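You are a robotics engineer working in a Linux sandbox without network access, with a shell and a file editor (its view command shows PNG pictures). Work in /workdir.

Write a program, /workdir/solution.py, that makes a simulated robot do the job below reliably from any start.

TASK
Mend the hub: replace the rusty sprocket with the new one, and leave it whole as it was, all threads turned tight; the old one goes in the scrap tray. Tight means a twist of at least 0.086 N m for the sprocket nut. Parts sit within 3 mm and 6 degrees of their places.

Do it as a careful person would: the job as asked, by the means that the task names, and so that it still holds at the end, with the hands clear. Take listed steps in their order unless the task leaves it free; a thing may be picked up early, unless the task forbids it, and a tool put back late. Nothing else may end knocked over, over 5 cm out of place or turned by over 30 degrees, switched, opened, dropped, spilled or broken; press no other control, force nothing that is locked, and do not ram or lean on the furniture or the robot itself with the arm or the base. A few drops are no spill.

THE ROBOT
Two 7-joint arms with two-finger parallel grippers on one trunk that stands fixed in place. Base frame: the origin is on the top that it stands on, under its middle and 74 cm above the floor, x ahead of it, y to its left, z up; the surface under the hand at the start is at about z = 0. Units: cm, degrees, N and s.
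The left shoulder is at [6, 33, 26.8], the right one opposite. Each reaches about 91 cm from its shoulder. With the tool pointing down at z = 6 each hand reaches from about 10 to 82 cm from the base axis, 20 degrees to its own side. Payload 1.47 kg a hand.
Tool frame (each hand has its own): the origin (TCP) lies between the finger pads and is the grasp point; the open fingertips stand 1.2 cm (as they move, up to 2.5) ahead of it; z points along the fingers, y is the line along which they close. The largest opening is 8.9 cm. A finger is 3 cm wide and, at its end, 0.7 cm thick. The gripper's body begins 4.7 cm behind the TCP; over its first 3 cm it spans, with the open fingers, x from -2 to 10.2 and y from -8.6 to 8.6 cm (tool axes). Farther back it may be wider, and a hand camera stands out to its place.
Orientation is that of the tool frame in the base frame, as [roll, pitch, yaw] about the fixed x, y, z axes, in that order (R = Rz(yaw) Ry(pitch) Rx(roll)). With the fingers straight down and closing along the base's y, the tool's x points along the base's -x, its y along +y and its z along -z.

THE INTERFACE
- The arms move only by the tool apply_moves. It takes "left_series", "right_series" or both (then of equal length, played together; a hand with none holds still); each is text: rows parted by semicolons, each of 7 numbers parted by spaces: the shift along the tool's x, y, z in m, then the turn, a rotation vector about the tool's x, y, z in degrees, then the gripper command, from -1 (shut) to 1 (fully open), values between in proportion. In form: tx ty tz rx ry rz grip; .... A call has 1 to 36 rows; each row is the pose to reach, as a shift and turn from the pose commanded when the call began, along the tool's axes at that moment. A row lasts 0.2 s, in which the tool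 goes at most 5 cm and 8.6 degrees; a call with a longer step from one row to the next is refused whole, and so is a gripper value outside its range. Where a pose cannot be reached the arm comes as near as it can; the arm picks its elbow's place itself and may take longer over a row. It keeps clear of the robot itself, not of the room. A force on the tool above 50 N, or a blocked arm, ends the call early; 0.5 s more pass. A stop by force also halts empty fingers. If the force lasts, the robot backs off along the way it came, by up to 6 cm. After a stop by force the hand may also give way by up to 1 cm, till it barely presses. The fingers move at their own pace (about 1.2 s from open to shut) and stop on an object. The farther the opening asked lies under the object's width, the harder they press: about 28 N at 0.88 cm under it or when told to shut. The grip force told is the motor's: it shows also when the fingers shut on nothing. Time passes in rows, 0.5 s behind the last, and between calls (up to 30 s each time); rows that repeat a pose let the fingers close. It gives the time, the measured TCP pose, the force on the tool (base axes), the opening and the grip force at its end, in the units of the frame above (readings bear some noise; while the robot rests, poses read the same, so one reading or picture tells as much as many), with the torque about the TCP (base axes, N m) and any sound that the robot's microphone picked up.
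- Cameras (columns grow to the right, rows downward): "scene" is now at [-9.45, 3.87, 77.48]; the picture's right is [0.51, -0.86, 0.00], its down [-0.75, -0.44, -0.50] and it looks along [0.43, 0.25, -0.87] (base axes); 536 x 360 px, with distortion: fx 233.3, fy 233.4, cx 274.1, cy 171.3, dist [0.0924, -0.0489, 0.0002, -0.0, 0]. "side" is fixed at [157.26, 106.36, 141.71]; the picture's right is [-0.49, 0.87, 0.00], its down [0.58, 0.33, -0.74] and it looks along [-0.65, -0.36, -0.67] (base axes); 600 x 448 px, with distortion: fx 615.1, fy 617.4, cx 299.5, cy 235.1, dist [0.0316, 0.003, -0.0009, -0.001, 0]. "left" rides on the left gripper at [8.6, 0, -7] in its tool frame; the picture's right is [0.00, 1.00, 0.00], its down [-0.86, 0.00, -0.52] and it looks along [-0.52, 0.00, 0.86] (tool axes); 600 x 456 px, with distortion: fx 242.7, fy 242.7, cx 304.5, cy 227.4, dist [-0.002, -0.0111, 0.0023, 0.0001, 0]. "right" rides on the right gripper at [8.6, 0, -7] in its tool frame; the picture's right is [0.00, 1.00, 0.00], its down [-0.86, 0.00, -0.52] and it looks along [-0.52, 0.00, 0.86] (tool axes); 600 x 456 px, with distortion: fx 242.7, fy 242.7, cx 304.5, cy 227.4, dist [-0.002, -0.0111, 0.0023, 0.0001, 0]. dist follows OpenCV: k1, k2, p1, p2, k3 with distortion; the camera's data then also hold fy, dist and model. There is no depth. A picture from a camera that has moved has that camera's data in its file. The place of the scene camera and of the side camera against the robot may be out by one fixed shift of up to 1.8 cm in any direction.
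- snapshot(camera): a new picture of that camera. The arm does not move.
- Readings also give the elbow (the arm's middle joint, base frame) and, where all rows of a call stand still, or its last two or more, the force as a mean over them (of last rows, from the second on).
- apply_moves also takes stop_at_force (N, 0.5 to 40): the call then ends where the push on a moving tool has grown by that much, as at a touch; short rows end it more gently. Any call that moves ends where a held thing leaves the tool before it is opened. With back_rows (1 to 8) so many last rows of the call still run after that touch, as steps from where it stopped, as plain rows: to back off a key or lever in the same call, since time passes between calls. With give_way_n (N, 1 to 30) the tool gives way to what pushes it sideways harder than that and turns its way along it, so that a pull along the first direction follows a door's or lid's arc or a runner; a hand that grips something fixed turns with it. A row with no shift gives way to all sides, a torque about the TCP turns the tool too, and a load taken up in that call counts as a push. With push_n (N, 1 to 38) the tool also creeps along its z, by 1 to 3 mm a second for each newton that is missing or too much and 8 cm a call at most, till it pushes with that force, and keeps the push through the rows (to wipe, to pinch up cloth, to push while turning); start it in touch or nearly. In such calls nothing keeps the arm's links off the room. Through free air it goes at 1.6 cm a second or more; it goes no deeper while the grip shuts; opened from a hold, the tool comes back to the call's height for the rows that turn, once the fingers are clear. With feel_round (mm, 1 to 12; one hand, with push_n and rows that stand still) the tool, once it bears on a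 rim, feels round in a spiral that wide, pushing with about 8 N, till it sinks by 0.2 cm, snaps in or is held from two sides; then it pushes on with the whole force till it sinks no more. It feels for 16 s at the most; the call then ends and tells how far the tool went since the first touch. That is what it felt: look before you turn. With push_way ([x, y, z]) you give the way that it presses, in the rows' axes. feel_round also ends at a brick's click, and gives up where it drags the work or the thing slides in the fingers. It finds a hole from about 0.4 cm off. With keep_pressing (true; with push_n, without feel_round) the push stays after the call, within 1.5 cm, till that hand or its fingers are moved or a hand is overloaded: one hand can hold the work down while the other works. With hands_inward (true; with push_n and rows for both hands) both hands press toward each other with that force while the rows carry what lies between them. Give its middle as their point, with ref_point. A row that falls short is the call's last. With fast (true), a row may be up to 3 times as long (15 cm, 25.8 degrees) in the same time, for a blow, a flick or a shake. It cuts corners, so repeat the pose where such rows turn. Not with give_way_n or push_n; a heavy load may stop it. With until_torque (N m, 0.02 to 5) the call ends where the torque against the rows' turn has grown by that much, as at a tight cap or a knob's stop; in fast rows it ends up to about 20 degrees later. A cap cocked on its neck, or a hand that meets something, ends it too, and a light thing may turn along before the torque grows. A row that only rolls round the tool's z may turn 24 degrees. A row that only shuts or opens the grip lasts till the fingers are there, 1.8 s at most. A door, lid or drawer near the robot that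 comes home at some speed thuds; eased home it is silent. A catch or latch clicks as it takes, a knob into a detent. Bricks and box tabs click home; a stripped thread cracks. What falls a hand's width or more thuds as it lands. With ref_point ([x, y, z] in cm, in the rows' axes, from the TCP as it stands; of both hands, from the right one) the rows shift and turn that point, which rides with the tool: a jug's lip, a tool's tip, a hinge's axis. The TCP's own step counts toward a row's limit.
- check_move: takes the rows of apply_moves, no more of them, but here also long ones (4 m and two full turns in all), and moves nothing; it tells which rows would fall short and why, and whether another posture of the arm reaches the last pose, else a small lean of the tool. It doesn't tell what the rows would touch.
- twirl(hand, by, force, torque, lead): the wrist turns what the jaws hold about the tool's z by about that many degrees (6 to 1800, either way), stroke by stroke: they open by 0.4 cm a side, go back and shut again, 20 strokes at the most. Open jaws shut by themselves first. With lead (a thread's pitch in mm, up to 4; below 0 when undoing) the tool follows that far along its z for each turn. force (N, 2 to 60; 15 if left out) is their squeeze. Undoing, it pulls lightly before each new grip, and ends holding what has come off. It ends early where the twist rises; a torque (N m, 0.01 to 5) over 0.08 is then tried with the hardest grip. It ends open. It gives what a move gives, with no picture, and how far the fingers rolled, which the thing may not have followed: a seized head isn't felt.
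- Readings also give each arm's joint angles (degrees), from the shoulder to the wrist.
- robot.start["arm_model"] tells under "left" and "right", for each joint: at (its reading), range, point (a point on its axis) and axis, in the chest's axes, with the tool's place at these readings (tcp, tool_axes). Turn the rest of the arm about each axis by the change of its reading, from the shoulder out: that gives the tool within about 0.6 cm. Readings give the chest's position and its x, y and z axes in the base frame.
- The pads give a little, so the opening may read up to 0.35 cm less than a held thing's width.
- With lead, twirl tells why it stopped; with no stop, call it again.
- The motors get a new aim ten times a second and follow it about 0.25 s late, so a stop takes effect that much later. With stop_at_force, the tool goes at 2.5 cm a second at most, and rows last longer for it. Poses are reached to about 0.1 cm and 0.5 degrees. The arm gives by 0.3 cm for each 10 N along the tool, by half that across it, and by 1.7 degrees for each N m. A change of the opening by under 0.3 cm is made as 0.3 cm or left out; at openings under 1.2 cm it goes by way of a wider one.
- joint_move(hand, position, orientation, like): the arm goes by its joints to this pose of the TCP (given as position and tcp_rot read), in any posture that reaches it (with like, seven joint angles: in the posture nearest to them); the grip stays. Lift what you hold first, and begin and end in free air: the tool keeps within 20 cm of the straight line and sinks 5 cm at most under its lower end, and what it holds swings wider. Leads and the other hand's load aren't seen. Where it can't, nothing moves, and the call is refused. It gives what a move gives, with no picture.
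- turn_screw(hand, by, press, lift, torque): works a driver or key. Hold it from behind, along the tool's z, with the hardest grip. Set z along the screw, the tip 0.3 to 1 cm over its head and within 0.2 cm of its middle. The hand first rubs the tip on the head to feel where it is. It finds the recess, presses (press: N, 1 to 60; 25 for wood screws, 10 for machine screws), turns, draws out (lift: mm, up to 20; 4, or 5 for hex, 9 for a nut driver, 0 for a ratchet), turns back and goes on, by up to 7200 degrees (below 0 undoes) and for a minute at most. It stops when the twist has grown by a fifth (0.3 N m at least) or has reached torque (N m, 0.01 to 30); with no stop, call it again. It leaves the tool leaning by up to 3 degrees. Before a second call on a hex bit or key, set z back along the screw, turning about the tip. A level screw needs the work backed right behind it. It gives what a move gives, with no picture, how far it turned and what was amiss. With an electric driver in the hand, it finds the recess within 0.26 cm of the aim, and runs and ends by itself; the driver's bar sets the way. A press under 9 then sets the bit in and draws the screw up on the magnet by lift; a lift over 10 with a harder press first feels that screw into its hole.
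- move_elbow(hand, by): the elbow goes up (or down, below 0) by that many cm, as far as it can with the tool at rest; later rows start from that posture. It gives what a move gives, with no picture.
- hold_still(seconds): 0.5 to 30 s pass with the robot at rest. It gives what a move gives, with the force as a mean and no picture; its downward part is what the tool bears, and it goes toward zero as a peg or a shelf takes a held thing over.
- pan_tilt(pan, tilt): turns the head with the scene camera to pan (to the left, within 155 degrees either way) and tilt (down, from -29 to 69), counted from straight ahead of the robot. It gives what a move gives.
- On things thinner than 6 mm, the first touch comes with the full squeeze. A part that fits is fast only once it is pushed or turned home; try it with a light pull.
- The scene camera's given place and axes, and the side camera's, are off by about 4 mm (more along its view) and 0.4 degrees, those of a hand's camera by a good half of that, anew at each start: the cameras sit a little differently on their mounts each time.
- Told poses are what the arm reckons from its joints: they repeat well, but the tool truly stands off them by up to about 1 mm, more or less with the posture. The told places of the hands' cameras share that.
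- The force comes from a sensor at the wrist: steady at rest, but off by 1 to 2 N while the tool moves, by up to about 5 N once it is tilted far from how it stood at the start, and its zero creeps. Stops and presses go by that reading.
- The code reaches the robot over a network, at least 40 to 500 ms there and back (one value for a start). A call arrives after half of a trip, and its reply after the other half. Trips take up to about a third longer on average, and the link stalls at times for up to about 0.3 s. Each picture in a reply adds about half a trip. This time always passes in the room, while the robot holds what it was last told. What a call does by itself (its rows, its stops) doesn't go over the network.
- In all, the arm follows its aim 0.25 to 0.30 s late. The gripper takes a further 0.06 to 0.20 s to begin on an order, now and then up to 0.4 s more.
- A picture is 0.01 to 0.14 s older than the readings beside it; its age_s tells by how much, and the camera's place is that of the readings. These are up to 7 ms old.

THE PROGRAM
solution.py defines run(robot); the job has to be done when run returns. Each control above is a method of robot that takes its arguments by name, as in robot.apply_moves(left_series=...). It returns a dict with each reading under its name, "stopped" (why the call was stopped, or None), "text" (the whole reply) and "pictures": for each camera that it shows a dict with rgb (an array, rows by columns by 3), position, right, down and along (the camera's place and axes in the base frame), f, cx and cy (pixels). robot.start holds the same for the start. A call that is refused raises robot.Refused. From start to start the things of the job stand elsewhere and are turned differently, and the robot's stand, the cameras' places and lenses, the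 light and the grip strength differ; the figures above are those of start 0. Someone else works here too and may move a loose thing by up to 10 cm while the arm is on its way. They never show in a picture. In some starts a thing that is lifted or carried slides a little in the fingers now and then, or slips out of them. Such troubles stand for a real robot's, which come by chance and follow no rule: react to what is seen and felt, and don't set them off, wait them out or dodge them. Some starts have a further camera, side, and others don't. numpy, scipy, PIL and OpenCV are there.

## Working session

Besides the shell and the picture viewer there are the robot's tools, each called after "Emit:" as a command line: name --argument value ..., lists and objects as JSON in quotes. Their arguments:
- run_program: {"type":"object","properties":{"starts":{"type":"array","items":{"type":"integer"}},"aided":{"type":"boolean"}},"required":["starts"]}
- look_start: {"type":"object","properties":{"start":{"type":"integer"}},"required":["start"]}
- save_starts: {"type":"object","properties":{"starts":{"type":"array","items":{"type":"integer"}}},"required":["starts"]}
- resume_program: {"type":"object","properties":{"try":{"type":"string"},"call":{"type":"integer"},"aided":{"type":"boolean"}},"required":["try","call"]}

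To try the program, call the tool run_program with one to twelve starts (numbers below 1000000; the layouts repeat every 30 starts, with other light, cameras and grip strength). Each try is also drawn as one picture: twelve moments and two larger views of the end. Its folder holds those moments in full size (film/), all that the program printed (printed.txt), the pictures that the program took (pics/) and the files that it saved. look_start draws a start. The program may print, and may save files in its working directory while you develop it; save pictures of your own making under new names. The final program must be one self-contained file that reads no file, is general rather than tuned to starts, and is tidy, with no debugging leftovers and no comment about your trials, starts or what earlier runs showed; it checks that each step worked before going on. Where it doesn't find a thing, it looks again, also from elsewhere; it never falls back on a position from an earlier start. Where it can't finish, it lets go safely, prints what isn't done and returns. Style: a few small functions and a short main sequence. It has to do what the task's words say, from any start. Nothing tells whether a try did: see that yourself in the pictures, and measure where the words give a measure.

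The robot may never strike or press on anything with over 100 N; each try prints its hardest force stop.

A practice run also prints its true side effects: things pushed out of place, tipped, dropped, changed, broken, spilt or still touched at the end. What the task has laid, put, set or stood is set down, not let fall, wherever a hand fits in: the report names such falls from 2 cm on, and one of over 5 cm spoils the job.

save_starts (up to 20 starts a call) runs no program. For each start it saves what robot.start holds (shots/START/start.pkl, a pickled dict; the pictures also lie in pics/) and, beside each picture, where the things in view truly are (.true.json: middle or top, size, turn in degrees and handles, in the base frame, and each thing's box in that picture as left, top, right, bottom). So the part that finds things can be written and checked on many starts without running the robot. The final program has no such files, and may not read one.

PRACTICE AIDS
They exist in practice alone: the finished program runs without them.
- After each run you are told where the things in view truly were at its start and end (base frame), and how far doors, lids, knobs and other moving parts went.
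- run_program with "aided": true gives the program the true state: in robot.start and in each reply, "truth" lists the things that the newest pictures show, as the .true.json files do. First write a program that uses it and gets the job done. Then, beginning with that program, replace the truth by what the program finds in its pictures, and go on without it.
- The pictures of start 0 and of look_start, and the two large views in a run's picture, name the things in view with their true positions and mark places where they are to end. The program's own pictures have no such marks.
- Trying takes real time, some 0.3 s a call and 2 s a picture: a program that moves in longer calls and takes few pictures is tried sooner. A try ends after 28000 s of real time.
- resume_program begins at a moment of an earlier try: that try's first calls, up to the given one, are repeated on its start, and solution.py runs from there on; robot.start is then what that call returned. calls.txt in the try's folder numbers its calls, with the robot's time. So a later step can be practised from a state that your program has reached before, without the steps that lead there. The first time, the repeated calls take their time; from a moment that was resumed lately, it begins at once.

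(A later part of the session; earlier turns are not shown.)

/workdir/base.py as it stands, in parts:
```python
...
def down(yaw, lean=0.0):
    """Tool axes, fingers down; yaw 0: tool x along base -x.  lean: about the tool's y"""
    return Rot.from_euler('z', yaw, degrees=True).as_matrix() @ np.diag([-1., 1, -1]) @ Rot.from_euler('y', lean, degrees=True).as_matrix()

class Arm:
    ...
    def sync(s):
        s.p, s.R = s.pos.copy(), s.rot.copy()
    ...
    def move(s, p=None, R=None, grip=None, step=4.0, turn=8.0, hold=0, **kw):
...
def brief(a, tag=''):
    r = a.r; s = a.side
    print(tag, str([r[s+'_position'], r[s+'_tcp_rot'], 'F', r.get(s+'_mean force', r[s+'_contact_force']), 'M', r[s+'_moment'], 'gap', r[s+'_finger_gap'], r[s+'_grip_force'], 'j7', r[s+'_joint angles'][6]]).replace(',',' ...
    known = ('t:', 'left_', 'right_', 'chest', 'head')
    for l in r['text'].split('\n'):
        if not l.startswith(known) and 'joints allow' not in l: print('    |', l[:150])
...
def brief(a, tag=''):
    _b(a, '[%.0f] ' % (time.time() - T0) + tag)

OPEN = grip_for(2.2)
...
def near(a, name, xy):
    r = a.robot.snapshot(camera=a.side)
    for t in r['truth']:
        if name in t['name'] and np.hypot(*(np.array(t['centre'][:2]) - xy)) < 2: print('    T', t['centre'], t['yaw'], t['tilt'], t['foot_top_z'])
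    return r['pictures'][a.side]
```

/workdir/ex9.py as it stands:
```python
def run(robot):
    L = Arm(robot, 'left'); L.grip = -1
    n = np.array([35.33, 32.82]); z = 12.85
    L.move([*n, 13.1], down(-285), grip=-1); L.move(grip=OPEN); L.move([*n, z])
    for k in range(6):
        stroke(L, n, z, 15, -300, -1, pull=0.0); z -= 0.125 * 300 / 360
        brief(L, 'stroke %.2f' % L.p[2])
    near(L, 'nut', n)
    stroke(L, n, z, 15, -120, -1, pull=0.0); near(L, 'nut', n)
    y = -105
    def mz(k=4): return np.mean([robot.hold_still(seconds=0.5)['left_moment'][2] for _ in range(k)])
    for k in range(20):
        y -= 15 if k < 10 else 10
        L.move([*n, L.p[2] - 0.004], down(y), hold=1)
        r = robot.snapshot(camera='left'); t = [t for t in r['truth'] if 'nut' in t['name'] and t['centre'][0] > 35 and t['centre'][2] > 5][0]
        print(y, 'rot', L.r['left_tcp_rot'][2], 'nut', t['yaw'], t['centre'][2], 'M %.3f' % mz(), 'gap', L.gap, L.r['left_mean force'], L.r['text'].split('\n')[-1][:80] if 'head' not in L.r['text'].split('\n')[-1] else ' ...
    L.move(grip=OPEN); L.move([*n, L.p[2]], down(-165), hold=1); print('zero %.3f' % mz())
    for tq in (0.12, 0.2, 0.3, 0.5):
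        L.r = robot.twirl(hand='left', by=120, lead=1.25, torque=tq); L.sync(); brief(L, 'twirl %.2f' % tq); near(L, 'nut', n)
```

Emit:
resume_program --try "008_start0" --call 256 --aided true

```text
start 0: the program crashed; ended at 639 s after 11 calls; force stops 0; side effects: rs nut is still touched; picture: runs/011_start0/film.png
truly, at the start (base frame, cm): new sprocket middle [17.6, 13.2, 2.0], turned -136.0 degrees; sprocket nut middle [30.8, 28.3, 10.0], turned -135.0 degrees; sprocket nut middle [35.3, 32.8, 10.0], turned -135.0 degrees; sprocket nut middle [30.8, 37.3, 10.0], turned -135.0 degrees; sprocket nut middle [26.3, 32.8, 10.0], turned -135.0 degrees; rusty sprocket middle [30.8, 32.8, 9.2], turned -135.0 degrees; scrap top [47.9, 53.2, 0.4], turned -134.0 degrees; scrap tray middle [47.9, 53.2, 1.8], turned -134.0 degrees; sprocket rest middle [17.6, 13.2, 0.8], turned -136.0 degrees; leaflet middle [60.7, 9.4, 13.3], turned -129.0 degrees
truly, at the end (base frame, cm): new sprocket middle [30.9, 32.8, 9.2], turned -135.0 degrees; sprocket nut middle [45.0, 29.8, 0.5], turned -15.0 degrees; sprocket nut middle [35.3, 32.8, 10.0], turned 165.0 degrees; sprocket nut middle [30.0, 16.1, 0.5], turned -15.0 degrees; sprocket nut middle [35.0, 17.9, 0.5], turned -15.0 degrees; rusty sprocket middle [48.1, 53.2, 0.8], turned -135.0 degrees; scrap top [47.9, 53.2, 0.4], turned -134.0 degrees; scrap tray middle [47.9, 53.2, 1.8], turned -134.0 degrees; sprocket rest middle [17.6, 13.2, 0.8], turned -136.0 degrees; leaflet middle [60.7, 9.4, 13.3], turned -129.0 degrees
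[92] stroke 12.75 [[35.33 32.84 13.02] [-180.0 0.2 -105.1] F [0.48 0.11 0.07] M [-0.04 0.0 -0.03] gap 1.2 27.7 j7 -99.3]
[102] stroke 12.64 [[35.35 32.81 12.9] [179.8 0.2 -104.9] F [0.43 0.01 -0.13] M [-0.04 0.02 -0.02] gap 1.2 27.9 j7 -99.1]
[110] stroke 12.54 [[35.33 32.8 12.79] [179.8 0.3 -105.0] F [0.0 0.21 0.16] M [-0.09 -0.03 -0.03] gap 1.2 27.5 j7 -99.0]
[120] stroke 12.43 [[35.31 32.78 12.69] [179.8 0.2 -104.8] F [-0.19 0.0 0.05] M [-0.04 -0.03 -0.03] gap 1.2 27.8 j7 -98.9]
[131] stroke 12.33 [[35.32 32.8 12.65] [179.9 0.3 -105.0] F [0.1 0.13 -0.03] M [-0.03 0.02 -0.03] gap 1.2 27.6 j7 -98.9]
[144] stroke 12.23 [[35.34 32.82 12.48] [179.9 0.3 -105.0] F [0.36 0.2 0.0] M [-0.06 -0.04 -0.02] gap 1.2 27.7 j7 -99.2]
    T [35.3, 32.8, 10.0] 165.0 0 [9.5, 10.5]
Traceback (most recent call last):
  File "solution.py", line 109, in run
    stroke(L, n, z, 15, -120, -1, pull=0.0); near(L, 'nut', n)
    ~~~~~~^^^^^^^^^^^^^^^^^^^^^^^^^^^^^^^^^
  File "solution.py", line 88, in stroke
    return a.play(poses, **kw)
           ~~~~~~^^^^^^^^^^^^^
  File "solution.py", line 30, in play
    s.r = s.robot.apply_moves(**{s.side + '_series': s.rows(poses)}, **kw)
          ~~~~~~~~~~~~~~~~~~~^^^^^^^^^^^^^^^^^^^^^^^^^^^^^^^^^^^^^^^^^^^^^
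Refused: row 3 steps farther than a row can; nothing moved
```

```bash
cd /workdir; cat $(ls -d runs/* | tail -1)/printed.txt | cut -c1-200 | head -22
```

```text
[92] stroke 12.75 [[35.33 32.84 13.02] [-180.0 0.2 -105.1] F [0.48 0.11 0.07] M [-0.04 0.0 -0.03] gap 1.2 27.7 j7 -99.3]
[102] stroke 12.64 [[35.35 32.81 12.9] [179.8 0.2 -104.9] F [0.43 0.01 -0.13] M [-0.04 0.02 -0.02] gap 1.2 27.9 j7 -99.1]
[110] stroke 12.54 [[35.33 32.8 12.79] [179.8 0.3 -105.0] F [0.0 0.21 0.16] M [-0.09 -0.03 -0.03] gap 1.2 27.5 j7 -99.0]
[120] stroke 12.43 [[35.31 32.78 12.69] [179.8 0.2 -104.8] F [-0.19 0.0 0.05] M [-0.04 -0.03 -0.03] gap 1.2 27.8 j7 -98.9]
[131] stroke 12.33 [[35.32 32.8 12.65] [179.9 0.3 -105.0] F [0.1 0.13 -0.03] M [-0.03 0.02 -0.03] gap 1.2 27.6 j7 -98.9]
[144] stroke 12.23 [[35.34 32.82 12.48] [179.9 0.3 -105.0] F [0.36 0.2 0.0] M [-0.06 -0.04 -0.02] gap 1.2 27.7 j7 -99.2]
    T [35.3, 32.8, 10.0] 165.0 0 [9.5, 10.5]
Traceback (most recent call last):
  File "solution.py", line 109, in run
    stroke(L, n, z, 15, -120, -1, pull=0.0); near(L, 'nut', n)
    ~~~~~~^^^^^^^^^^^^^^^^^^^^^^^^^^^^^^^^^
  File "solution.py", line 88, in stroke
    return a.play(poses, **kw)
           ~~~~~~^^^^^^^^^^^^^
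  File "solution.py", line 30, in play
    s.r = s.robot.apply_moves(**{s.side + '_series': s.rows(poses)}, **kw)
          ~~~~~~~~~~~~~~~~~~~^^^^^^^^^^^^^^^^^^^^^^^^^^^^^^^^^^^^^^^^^^^^^
```

```bash
cd /workdir; python3 - <<'E'
s=open('ex9.py').read()
a=s.index("    n = np.array"); b=s.index("    def mz")
s=s[:a]+"""    n = np.array([35.33, 32.82])
    L.R = down(-285); L.move(grip=OPEN); L.move([*n, 12.25], down(-135)); L.move([*n, 12.25], down(15), hold=1); L.move(grip=-1)
    L.move([*n, 12.2], down(-135), turn=20); near(L, 'nut', n)
    y = -135
"""+s[b:]
s=s.replace("y -= 15 if k < 10 else 10","y -= 15 if k < 6 else 7")
open('ex9.py','w').write(s)
E
cat base.py ex9.py > solution.py; tail -1 runs/011_start0/calls.txt
```

```text
266 638.2 s snapshot
```

Emit:
resume_program --try "011_start0" --call 267 --aided true

```text
refused: call: 1 to 266 in that try
```

```bash
cd /workdir; cat $(ls -d runs/* | tail -1)/printed.txt | cut -c1-200 | head -18
```

```text
[92] stroke 12.75 [[35.33 32.84 13.02] [-180.0 0.2 -105.1] F [0.48 0.11 0.07] M [-0.04 0.0 -0.03] gap 1.2 27.7 j7 -99.3]
[102] stroke 12.64 [[35.35 32.81 12.9] [179.8 0.2 -104.9] F [0.43 0.01 -0.13] M [-0.04 0.02 -0.02] gap 1.2 27.9 j7 -99.1]
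[110] stroke 12.54 [[35.33 32.8 12.79] [179.8 0.3 -105.0] F [0.0 0.21 0.16] M [-0.09 -0.03 -0.03] gap 1.2 27.5 j7 -99.0]
[120] stroke 12.43 [[35.31 32.78 12.69] [179.8 0.2 -104.8] F [-0.19 0.0 0.05] M [-0.04 -0.03 -0.03] gap 1.2 27.8 j7 -98.9]
[131] stroke 12.33 [[35.32 32.8 12.65] [179.9 0.3 -105.0] F [0.1 0.13 -0.03] M [-0.03 0.02 -0.03] gap 1.2 27.6 j7 -98.9]
[144] stroke 12.23 [[35.34 32.82 12.48] [179.9 0.3 -105.0] F [0.36 0.2 0.0] M [-0.06 -0.04 -0.02] gap 1.2 27.7 j7 -99.2]
    T [35.3, 32.8, 10.0] 165.0 0 [9.5, 10.5]
Traceback (most recent call last):
  File "solution.py", line 109, in run
    stroke(L, n, z, 15, -120, -1, pull=0.0); near(L, 'nut', n)
    ~~~~~~^^^^^^^^^^^^^^^^^^^^^^^^^^^^^^^^^
  File "solution.py", line 88, in stroke
    return a.play(poses, **kw)
           ~~~~~~^^^^^^^^^^^^^
```

Emit:
resume_program --try "011_start0" --call 266 --aided true

```text
start 0: the program crashed; ended at 660 s after 12 calls; force stops 0; side effects: rs nut is still touched; picture: runs/012_start0/film.png
truly, at the start (base frame, cm): new sprocket middle [17.6, 13.2, 2.0], turned -136.0 degrees; sprocket nut middle [30.8, 28.3, 10.0], turned -135.0 degrees; sprocket nut middle [35.3, 32.8, 10.0], turned -135.0 degrees; sprocket nut middle [30.8, 37.3, 10.0], turned -135.0 degrees; sprocket nut middle [26.3, 32.8, 10.0], turned -135.0 degrees; rusty sprocket middle [30.8, 32.8, 9.2], turned -135.0 degrees; scrap top [47.9, 53.2, 0.4], turned -134.0 degrees; scrap tray middle [47.9, 53.2, 1.8], turned -134.0 degrees; sprocket rest middle [17.6, 13.2, 0.8], turned -136.0 degrees; leaflet middle [60.7, 9.4, 13.3], turned -129.0 degrees
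truly, at the end (base frame, cm): new sprocket middle [30.9, 32.8, 9.2], turned -135.0 degrees; sprocket nut middle [45.0, 29.8, 0.5], turned -15.0 degrees; sprocket nut middle [35.3, 32.8, 10.0], turned 84.0 degrees; sprocket nut middle [30.0, 16.1, 0.5], turned -15.0 degrees; sprocket nut middle [35.0, 17.9, 0.5], turned -15.0 degrees; rusty sprocket middle [48.1, 53.2, 0.8], turned -135.0 degrees; scrap top [47.9, 53.2, 0.4], turned -134.0 degrees; scrap tray middle [47.9, 53.2, 1.8], turned -134.0 degrees; sprocket rest middle [17.6, 13.2, 0.8], turned -136.0 degrees; leaflet middle [60.7, 9.4, 13.3], turned -129.0 degrees
    T [35.3, 32.8, 10.0] 84.0 0 [9.5, 10.5]
Traceback (most recent call last):
  File "solution.py", line 112, in run
    print(y, 'rot', L.r['left_tcp_rot'][2], 'nut', t['yaw'], t['centre'][2], 'M %.3f' % mz(), 'gap', L.gap, L.r['left_mean force'], L.r['text'].split('\n')[-1][:80] if 'head' not in L.r['text'].split('\n')[-1] else '')
                                                                                                            ~~~^^^^^^^^^^^^^^^^^^^
KeyError: 'left_mean force'
```

```bash
cd /workdir; cat $(ls -d runs/* | tail -1)/printed.txt | cut -c1-200 | head -14
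```

```text
    T [35.3, 32.8, 10.0] 84.0 0 [9.5, 10.5]
Traceback (most recent call last):
  File "solution.py", line 112, in run
    print(y, 'rot', L.r['left_tcp_rot'][2], 'nut', t['yaw'], t['centre'][2], 'M %.3f' % mz(), 'gap', L.gap, L.r['left_mean force'], L.r['text'].split('\n')[-1][:80] if 'head' not in L.r['text'].split(
                                                                                                            ~~~^^^^^^^^^^^^^^^^^^^
KeyError: 'left_mean force'
```

```bash
cd /workdir; cat > ex9.py <<'E'
def run(robot):
    L = Arm(robot, 'left'); L.grip = -1
    n = np.array([35.33, 32.82])
    def mz(k=4): return np.mean([robot.hold_still(seconds=0.5)['left_moment'][2] for _ in range(k)])
    def rep(y):
        r = robot.snapshot(camera='left'); t = [t for t in r['truth'] if 'nut' in t['name'] and t['centre'][0] > 35 and t['centre'][2] > 5][0]
        print(y, 'rot', L.r['left_tcp_rot'][2], 'nut', t['yaw'], 'M %.3f' % mz(), 'gap', L.gap, L.r['text'].split('\n')[-1][:80] if 'head' not in L.r['text'].split('\n')[-1] else '')
    L.R = down(-285); L.move(grip=OPEN); L.move([*n, 12.25], down(-135)); L.move([*n, 12.25], down(-45), hold=1); rep('open'); L.move(grip=-1)
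    L.move([*n, 12.25], down(15), hold=1); rep(15)
    for y in range(0, -140, -10):
        L.move([*n, 12.25], down(y), hold=1); rep(y)
    L.move(grip=OPEN); L.move([*n, 12.25], down(-66), hold=1); L.move(grip=-1)
    for y in range(-60, 20, 10):
        L.move([*n, 12.25], down(y), hold=1); rep(y)
    for tq in (0.12, 0.2, 0.3, 0.6):
        L.r = robot.twirl(hand='left', by=180, lead=1.25, torque=tq); L.sync(); brief(L, 'twirl %.2f' % tq); near(L, 'nut', n)
E
cat base.py ex9.py > solution.py
```

```text
(no output)
```

Emit:
resume_program --try "011_start0" --call 266 --aided true

```text
start 0: the program ran to its end; ended at 878 s after 158 calls; force stops 0; side effects: none; picture: runs/013_start0/film.png
truly, at the start (base frame, cm): new sprocket middle [17.6, 13.2, 2.0], turned -136.0 degrees; sprocket nut middle [30.8, 28.3, 10.0], turned -135.0 degrees; sprocket nut middle [35.3, 32.8, 10.0], turned -135.0 degrees; sprocket nut middle [30.8, 37.3, 10.0], turned -135.0 degrees; sprocket nut middle [26.3, 32.8, 10.0], turned -135.0 degrees; rusty sprocket middle [30.8, 32.8, 9.2], turned -135.0 degrees; scrap top [47.9, 53.2, 0.4], turned -134.0 degrees; scrap tray middle [47.9, 53.2, 1.8], turned -134.0 degrees; sprocket rest middle [17.6, 13.2, 0.8], turned -136.0 degrees; leaflet middle [60.7, 9.4, 13.3], turned -129.0 degrees
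truly, at the end (base frame, cm): new sprocket middle [30.9, 32.8, 9.2], turned -135.0 degrees; sprocket nut middle [45.0, 29.8, 0.5], turned -15.0 degrees; sprocket nut middle [35.3, 32.8, 10.0], turned 84.0 degrees; sprocket nut middle [30.0, 16.1, 0.5], turned -15.0 degrees; sprocket nut middle [35.0, 17.9, 0.5], turned -15.0 degrees; rusty sprocket middle [48.1, 53.2, 0.8], turned -135.0 degrees; scrap top [47.9, 53.2, 0.4], turned -134.0 degrees; scrap tray middle [47.9, 53.2, 1.8], turned -134.0 degrees; sprocket rest middle [17.6, 13.2, 0.8], turned -136.0 degrees; leaflet middle [60.7, 9.4, 13.3], turned -129.0 degrees
open rot 135.2 nut 165.0 M -0.020 gap 2.25 
15 rot -164.7 nut -135.0 M -0.020 gap 1.2 
0 rot -179.6 nut -150.0 M -0.003 gap 1.2 
-10 rot 170.3 nut -160.0 M 0.000 gap 1.2 
-20 rot 160.1 nut -170.0 M -0.017 gap 1.2 
-30 rot 150.1 nut -180.0 M -0.020 gap 1.2 
-40 rot 139.9 nut 170.0 M -0.028 gap 1.2 
-50 rot 130.1 nut 160.0 M -0.020 gap 1.2 
-60 rot 120.3 nut 150.0 M -0.023 gap 1.2 
-70 rot 110.3 nut 140.0 M -0.017 gap 1.2 
-80 rot 100.1 nut 130.0 M -0.018 gap 1.2 
-90 rot 90.1 nut 120.0 M -0.020 gap 1.2 
-100 rot 80.2 nut 110.0 M -0.023 gap 1.2 
-110 rot 70.4 nut 100.0 M -0.003 gap 1.2 
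-120 rot 60.3 nut 91.0 M 0.022 gap 1.2 
-130 rot 50.5 nut 85.0 M 0.180 gap 1.23 
-60 rot 119.9 nut 88.0 M -0.090 gap 1.23 
-50 rot 130.3 nut 99.0 M -0.028 gap 1.2 
-40 rot 140.0 nut 109.0 M -0.028 gap 1.2 
-30 rot 150.1 nut 119.0 M -0.015 gap 1.2 
-20 rot 160.2 nut 129.0 M -0.028 gap 1.2 
-10 rot 170.3 nut 139.0 M -0.018 gap 1.2 
0 rot 180.0 nut 149.0 M -0.025 gap 1.2 
10 rot -169.8 nut 160.0 M -0.018 gap 1.2 
[366] twirl 0.12 [[35.29 32.87 12.24] [179.9 -0.2 112.4] F [0.25 0.61 -0.38] M [-0.06 -0.01 -0.02] gap 1.92 0.1 j7 98.0]
    | fingers rolled: 63.0
    | strokes: 3
    | stopped: the twist at the wrist rose to the torque asked for
    T [35.3, 32.8, 10.0] 84.0 0 [9.5, 10.5]
[390] twirl 0.20 [[35.32 32.81 12.2] [-179.8 0.3 -67.7] F [0.25 0.43 -0.1] M [-0.05 0.02 -0.01] gap 1.92 0.1 j7 -62.2]
    | fingers rolled: 180.0
    | strokes: 2
    T [35.3, 32.8, 10.0] 84.0 0 [9.5, 10.5]
[429] twirl 0.30 [[35.31 32.89 12.25] [180.0 0.1 -67.5] F [0.07 0.47 -0.26] M [-0.02 -0.03 -0.02] gap 1.92 0.1 j7 -54.6]
    | fingers rolled: 180.0
    | strokes: 3
    T [35.3, 32.8, 10.0] 84.0 0 [9.5, 10.5]
[462] twirl 0.60 [[35.3 32.93 12.19] [179.8 0.3 -67.5] F [0.03 0.42 -0.3] M [-0.07 -0.07 -0.02] gap 1.92 0.0 j7 -54.9]
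    | fingers rolled: 180.0
    | strokes: 3
    T [35.3, 32.8, 10.0] 84.0 0 [9.5, 10.5]
```

```bash
cd /workdir; cat $(ls -d runs/* | tail -1)/printed.txt | cut -c1-200 | head -16
```

```text
open rot 135.2 nut 165.0 M -0.020 gap 2.25 
15 rot -164.7 nut -135.0 M -0.020 gap 1.2 
0 rot -179.6 nut -150.0 M -0.003 gap 1.2 
-10 rot 170.3 nut -160.0 M 0.000 gap 1.2 
-20 rot 160.1 nut -170.0 M -0.017 gap 1.2 
-30 rot 150.1 nut -180.0 M -0.020 gap 1.2 
-40 rot 139.9 nut 170.0 M -0.028 gap 1.2 
-50 rot 130.1 nut 160.0 M -0.020 gap 1.2 
-60 rot 120.3 nut 150.0 M -0.023 gap 1.2 
-70 rot 110.3 nut 140.0 M -0.017 gap 1.2 
-80 rot 100.1 nut 130.0 M -0.018 gap 1.2 
-90 rot 90.1 nut 120.0 M -0.020 gap 1.2 
-100 rot 80.2 nut 110.0 M -0.023 gap 1.2 
-110 rot 70.4 nut 100.0 M -0.003 gap 1.2 
-120 rot 60.3 nut 91.0 M 0.022 gap 1.2 
-130 rot 50.5 nut 85.0 M 0.180 gap 1.23 
```

```bash
cd /workdir; ls; ls runs; cat base.py; cat vis.py
```

```text
base.py
ex1.py
ex2.py
ex3.py
ex4.py
ex5.py
ex6.py
ex7.py
ex8.py
ex9.py
lay.py
map1.py
mont.py
pics
runs
shots
solution.py
start0
vis.py
003_start0
004_start0
005_start0
006_start0
007_start0
008_start0
009_start0
009_start1
010_start15
010_start2
010_start22
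010_start27
010_start5
010_start6
011_start0
012_start0
013_start0
import numpy as np, cv2, pickle
from scipy.spatial.transform import Rotation as Rot

def down(yaw, lean=0.0):
    """Tool axes, fingers down; yaw 0: tool x along base -x.  lean: about the tool's y"""
    return Rot.from_euler('z', yaw, degrees=True).as_matrix() @ np.diag([-1., 1, -1]) @ Rot.from_euler('y', lean, degrees=True).as_matrix()

class Arm:
    def __init__(s, robot, side):
        s.robot, s.side = robot, side
        s.r = robot.start
        s.grip = 1.0
        s.sync()
    def sync(s):
        s.p, s.R = s.pos.copy(), s.rot.copy()
    @property
    def pos(s): return np.array(s.r[s.side + '_position'], float)
    @property
    def rot(s): return Rot.from_euler('xyz', s.r[s.side + '_tcp_rot'], degrees=True).as_matrix()
    @property
    def gap(s): return s.r[s.side + '_finger_gap']
    def rows(s, poses):
        out = []
        for p, R, g in poses:
            t = s.R.T @ (p - s.p) / 100
            v = Rot.from_matrix(s.R.T @ R).as_rotvec(degrees=True)
            out.append('%.5f %.5f %.5f %.3f %.3f %.3f %.4f' % (*t, *v, g))
        return '; '.join(out)
    def play(s, poses, **kw):
        s.r = s.robot.apply_moves(**{s.side + '_series': s.rows(poses)}, **kw)
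        s.p, s.R, s.grip = poses[-1]
        if s.r['stopped'] or 'push_n' in kw:
            s.sync()
        return s.r
    def move(s, p=None, R=None, grip=None, step=4.0, turn=8.0, hold=0, **kw):
        p = s.p if p is None else np.array(p, float)
        R = s.R if R is None else R
        g = s.grip if grip is None else grip
        v = Rot.from_matrix(s.R.T @ R).as_rotvec()
        n = int(max(1, np.ceil(np.linalg.norm(p - s.p) / step), np.ceil(np.degrees(np.linalg.norm(v)) / turn)))
        poses = [(s.p + (p - s.p) * k / n, s.R @ Rot.from_rotvec(v * k / n).as_matrix(), g) for k in range(1, n + 1)]
        poses += [poses[-1]] * hold
        for i in range(0, len(poses), 20):
            r = s.play(poses[i:i + 20], **kw)
            if r['stopped']: break
        return r
    def snap(s):
        return s.robot.snapshot(camera=s.side)['pictures'][s.side]

def grip_for(gap): return float(np.clip(gap / 8.88 * 2 - 1, -1, 1))

def look_pose(target, dist, yaw, lean):
    """TCP pose such that the camera looks at target from dist"""
    R = down(yaw, lean)
    along = R @ np.array([-0.5176, 0, 0.8556])
    cam = np.array(target, float) - along * dist
    return cam - R @ np.array([8.6, 0, -7]), R

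def brief(a, tag=''):
    r = a.r; s = a.side
    print(tag, str([r[s+'_position'], r[s+'_tcp_rot'], 'F', r.get(s+'_mean force', r[s+'_contact_force']), 'M', r[s+'_moment'], 'gap', r[s+'_finger_gap'], r[s+'_grip_force'], 'j7', r[s+'_joint angles'][6]]).replace(',','').replace("'",''))
    known = ('t:', 'left_', 'right_', 'chest', 'head')
    for l in r['text'].split('\n'):
        if not l.startswith(known) and 'joints allow' not in l: print('    |', l[:150])
def truth(a, name='sprocket nut', cam=None):
    r = a.robot.snapshot(camera=cam or a.side)
    for t in r['truth']:
        if name in t['name']: print('    T', t['name'], t['centre'], t['yaw'], t['tilt'], t['foot_top_z'])
    return r['pictures'][cam or a.side]
import time
T0 = time.time()
_b = brief
def brief(a, tag=''):
    _b(a, '[%.0f] ' % (time.time() - T0) + tag)

OPEN = grip_for(2.2)
def stroke(a, xy, z0, y0, turn, grip, pull=0.12, reopen=True, **kw):
    """from the end of the last stroke: open, go back to yaw y0, shut, turn"""
    poses = []
    n = int(np.ceil(abs(turn) / 23.5))
    if reopen:
        p = a.p.copy()
        poses += [(p + [0, 0, 1e-3 * (k + 1)], a.R, OPEN) for k in range(2)]
        poses += [(np.array([*xy, z0]), down(y0 + turn * (1 - k / n)), OPEN) for k in range(1, n + 1)]
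    poses += [(np.array([*xy, z0 + 1e-3 * k]), down(y0), OPEN if k < 1 else grip) for k in range(4)]
    poses += [(np.array([*xy, z0 + 0.125 * turn / 360 * k / n]), down(y0 + turn * k / n), grip) for k in range(1, n + 1)]
    poses += [(poses[-1][0] + [0, 0, pull], poses[-1][1], grip)] * 3
    return a.play(poses, **kw)
def servo(a, p, R=None, n=3, tol=0.03):
    p = np.array(p, float)
    a.move(p, R, hold=1)
    for k in range(n):
        e = p - a.pos
        if np.abs(e[:2]).max() < tol: break
        a.move(a.p + e * [1, 1, 0], hold=1)
def near(a, name, xy):
    r = a.robot.snapshot(camera=a.side)
    for t in r['truth']:
        if name in t['name'] and np.hypot(*(np.array(t['centre'][:2]) - xy)) < 2: print('    T', t['centre'], t['yaw'], t['tilt'], t['foot_top_z'])
    return r['pictures'][a.side]
import numpy as np, cv2
def project(pic, P):
    d = np.asarray(P, float) - pic['position']
    z = d @ pic['along']; x = d @ pic['right'] / z; y = d @ pic['down'] / z
    k1,k2,p1,p2,k3 = pic['dist']; r2 = x*x+y*y
    g = 1+r2*(k1+r2*(k2+r2*k3))
    return np.stack([pic['cx']+pic['f']*(x*g+2*p1*x*y+p2*(r2+2*x*x)), pic['cy']+pic['fy']*(y*g+p1*(r2+2*y*y)+2*p2*x*y)],-1)
def ray(pic, uv):
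    K = np.array([[pic['f'],0,pic['cx']],[0,pic['fy'],pic['cy']],[0,0,1]])
    x,y = cv2.undistortPoints(np.array([[uv]],float),K,np.array(pic['dist'],float))[0,0]
    d = pic['along']+x*pic['right']+y*pic['down']; return d/np.linalg.norm(d)
def onz(pic,uv,z):
    d=ray(pic,uv); return pic['position']+d*(z-pic['position'][2])/d[2]
def tri(obs):
    A=np.zeros((3,3));b=np.zeros(3)
    for p,uv in obs:
        d=ray(p,uv);M=np.eye(3)-np.outer(d,d);A+=M;b+=M@p['position']
    return np.linalg.solve(A,b)
def ortho(pic,c,z,half,ppc,yaw=0):
    n=int(2*half*ppc)+1; t=(np.arange(n)-(n-1)/2)/ppc
    X,Y=np.meshgrid(t,-t); a=np.radians(yaw)
    P=np.stack([c[0]+X*np.cos(a)-Y*np.sin(a),c[1]+X*np.sin(a)+Y*np.cos(a),np.full_like(X,z)],-1)
    uv=project(pic,P).astype(np.float32)
    return cv2.remap(pic['rgb'],uv[...,0],uv[...,1],cv2.INTER_CUBIC)
def grid(im,ppc,step=1):
    im=im.copy();n=im.shape[0];m=(n-1)//2
    for k in range(-30,31):
        q=int(round(m+k*step*ppc))
        if 0<=q<n:
            im[q,::4]=(0,255,0) if k else (255,0,0); im[::4,q]=(0,255,0) if k else (255,0,0)
    return im
def save(name,im): cv2.imwrite(name,np.ascontiguousarray(im[...,::-1]))
```

```bash
cd /workdir; cat ex9.py; cat map1.py; cat shots/0/pics/*scene.true.json | head -80
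```

```text
def run(robot):
    L = Arm(robot, 'left'); L.grip = -1
    n = np.array([35.33, 32.82])
    def mz(k=4): return np.mean([robot.hold_still(seconds=0.5)['left_moment'][2] for _ in range(k)])
    def rep(y):
        r = robot.snapshot(camera='left'); t = [t for t in r['truth'] if 'nut' in t['name'] and t['centre'][0] > 35 and t['centre'][2] > 5][0]
        print(y, 'rot', L.r['left_tcp_rot'][2], 'nut', t['yaw'], 'M %.3f' % mz(), 'gap', L.gap, L.r['text'].split('\n')[-1][:80] if 'head' not in L.r['text'].split('\n')[-1] else '')
    L.R = down(-285); L.move(grip=OPEN); L.move([*n, 12.25], down(-135)); L.move([*n, 12.25], down(-45), hold=1); rep('open'); L.move(grip=-1)
    L.move([*n, 12.25], down(15), hold=1); rep(15)
    for y in range(0, -140, -10):
        L.move([*n, 12.25], down(y), hold=1); rep(y)
    L.move(grip=OPEN); L.move([*n, 12.25], down(-66), hold=1); L.move(grip=-1)
    for y in range(-60, 20, 10):
        L.move([*n, 12.25], down(y), hold=1); rep(y)
    for tq in (0.12, 0.2, 0.3, 0.6):
        L.r = robot.twirl(hand='left', by=180, lead=1.25, torque=tq); L.sync(); brief(L, 'twirl %.2f' % tq); near(L, 'nut', n)
import pickle,cv2,numpy as np,json,glob
from vis import *
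def things(s):
    T={}
    for f in glob.glob(f'shots/{s}/pics/*.true.json'):
        for t in json.load(open(f))['things']: T[t['name']]=t
    return T
if __name__=='__main__':
  ims=[]
  for s in (27,2,17,6,22,21):
    d=pickle.load(open(f'shots/{s}/start.pkl','rb'))
    im=ortho(d['pictures']['scene'],(30,0),0,85,3.4).copy()
    px=lambda p:(int((p[0]-30+85)*3.4),int((85-p[1])*3.4))
    for k in range(-80,121,20):
        cv2.line(im,px((k,-85)),px((k,85)),(0,0,0),1);cv2.line(im,px((-55,k)),px((115,k)),(0,0,0),1)
    for sh in (33,-33): cv2.circle(im,px((6,sh)),20,(255,0,0),2)
    cv2.circle(im,px((0,0)),3,(255,0,0),2)
    for n,t in things(s).items():
        if 'centre' in t and 'nut' not in n:
            b=cv2.boxPoints((t['centre'][:2],t['size'][:2],t['yaw'])); cv2.polylines(im,[np.array([px(q) for q in b])],True,(255,0,255),1)
    cv2.putText(im,str(s),(5,25),0,1,(255,255,0),2); ims.append(im)
  save('pics/m0.png',np.vstack([np.hstack(ims[:3]),np.hstack(ims[3:])]))
{"time_s": 0.0, "things": [{"name": "new sprocket", "centre": [17.6, 13.2, 2.0], "size": [15.2, 15.2, 0.7], "yaw": -136.0, "tilt": 0, "foot_top_z": [1.6, 2.3], "box": [271, 192, 316, 235]}, {"name": "sprocket nut", "centre": [30.8, 28.3, 10.0], "size": [1.7, 1.7, 1.0], "yaw": -135.0, "tilt": 0, "foot_top_z": [9.5, 10.5]}, {"name": "sprocket nut", "centre": [35.3, 32.8, 10.0], "size": [1.7, 1.7, 1.0], "yaw": -135.0, "tilt": 0, "foot_top_z": [9.5, 10.5]}, {"name": "sprocket nut", "centre": [30.8, 37.3, 10.0], "size": [1.7, 1.7, 1.0], "yaw": -135.0, "tilt": 0, "foot_top_z": [9.5, 10.5]}, {"name": "sprocket nut", "centre": [26.3, 32.8, 10.0], "size": [1.7, 1.7, 1.0], "yaw": -135.0, "tilt": 0, "foot_top_z": [9.5, 10.5]}, {"name": "rusty sprocket", "centre": [30.8, 32.8, 9.2], "size": [15.2, 15.2, 0.7], "yaw":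 -135.0, "tilt": 0, "foot_top_z": [8.8, 9.5], "box": [246, 131, 285, 167]}, {"name": "scrap", "top": [47.9, 53.2, 0.4], "size": [20.4, 20.4], "yaw": -134.0}, {"name": "scrap tray", "centre": [47.9, 53.2, 1.8], "size": [21.0, 21.0, 3.5], "yaw": -134.0, "tilt": 0, "foot_top_z": [0.0, 3.5], "box": [218, 88, 274, 137]}, {"name": "sprocket rest", "centre": [17.6, 13.2, 0.8], "size": [17.0, 9.4, 1.6], "yaw": -136.0, "tilt": 0, "foot_top_z": [0.0, 1.6], "box": [274, 188, 314, 242]}, {"name": "leaflet", "centre": [60.7, 9.4, 13.3], "size": [42.0, 19.3, 26.5], "yaw": -129.0, "tilt": 0, "foot_top_z": [0.0, 26.5], "box": [308, 38, 431, 182]}]}
```

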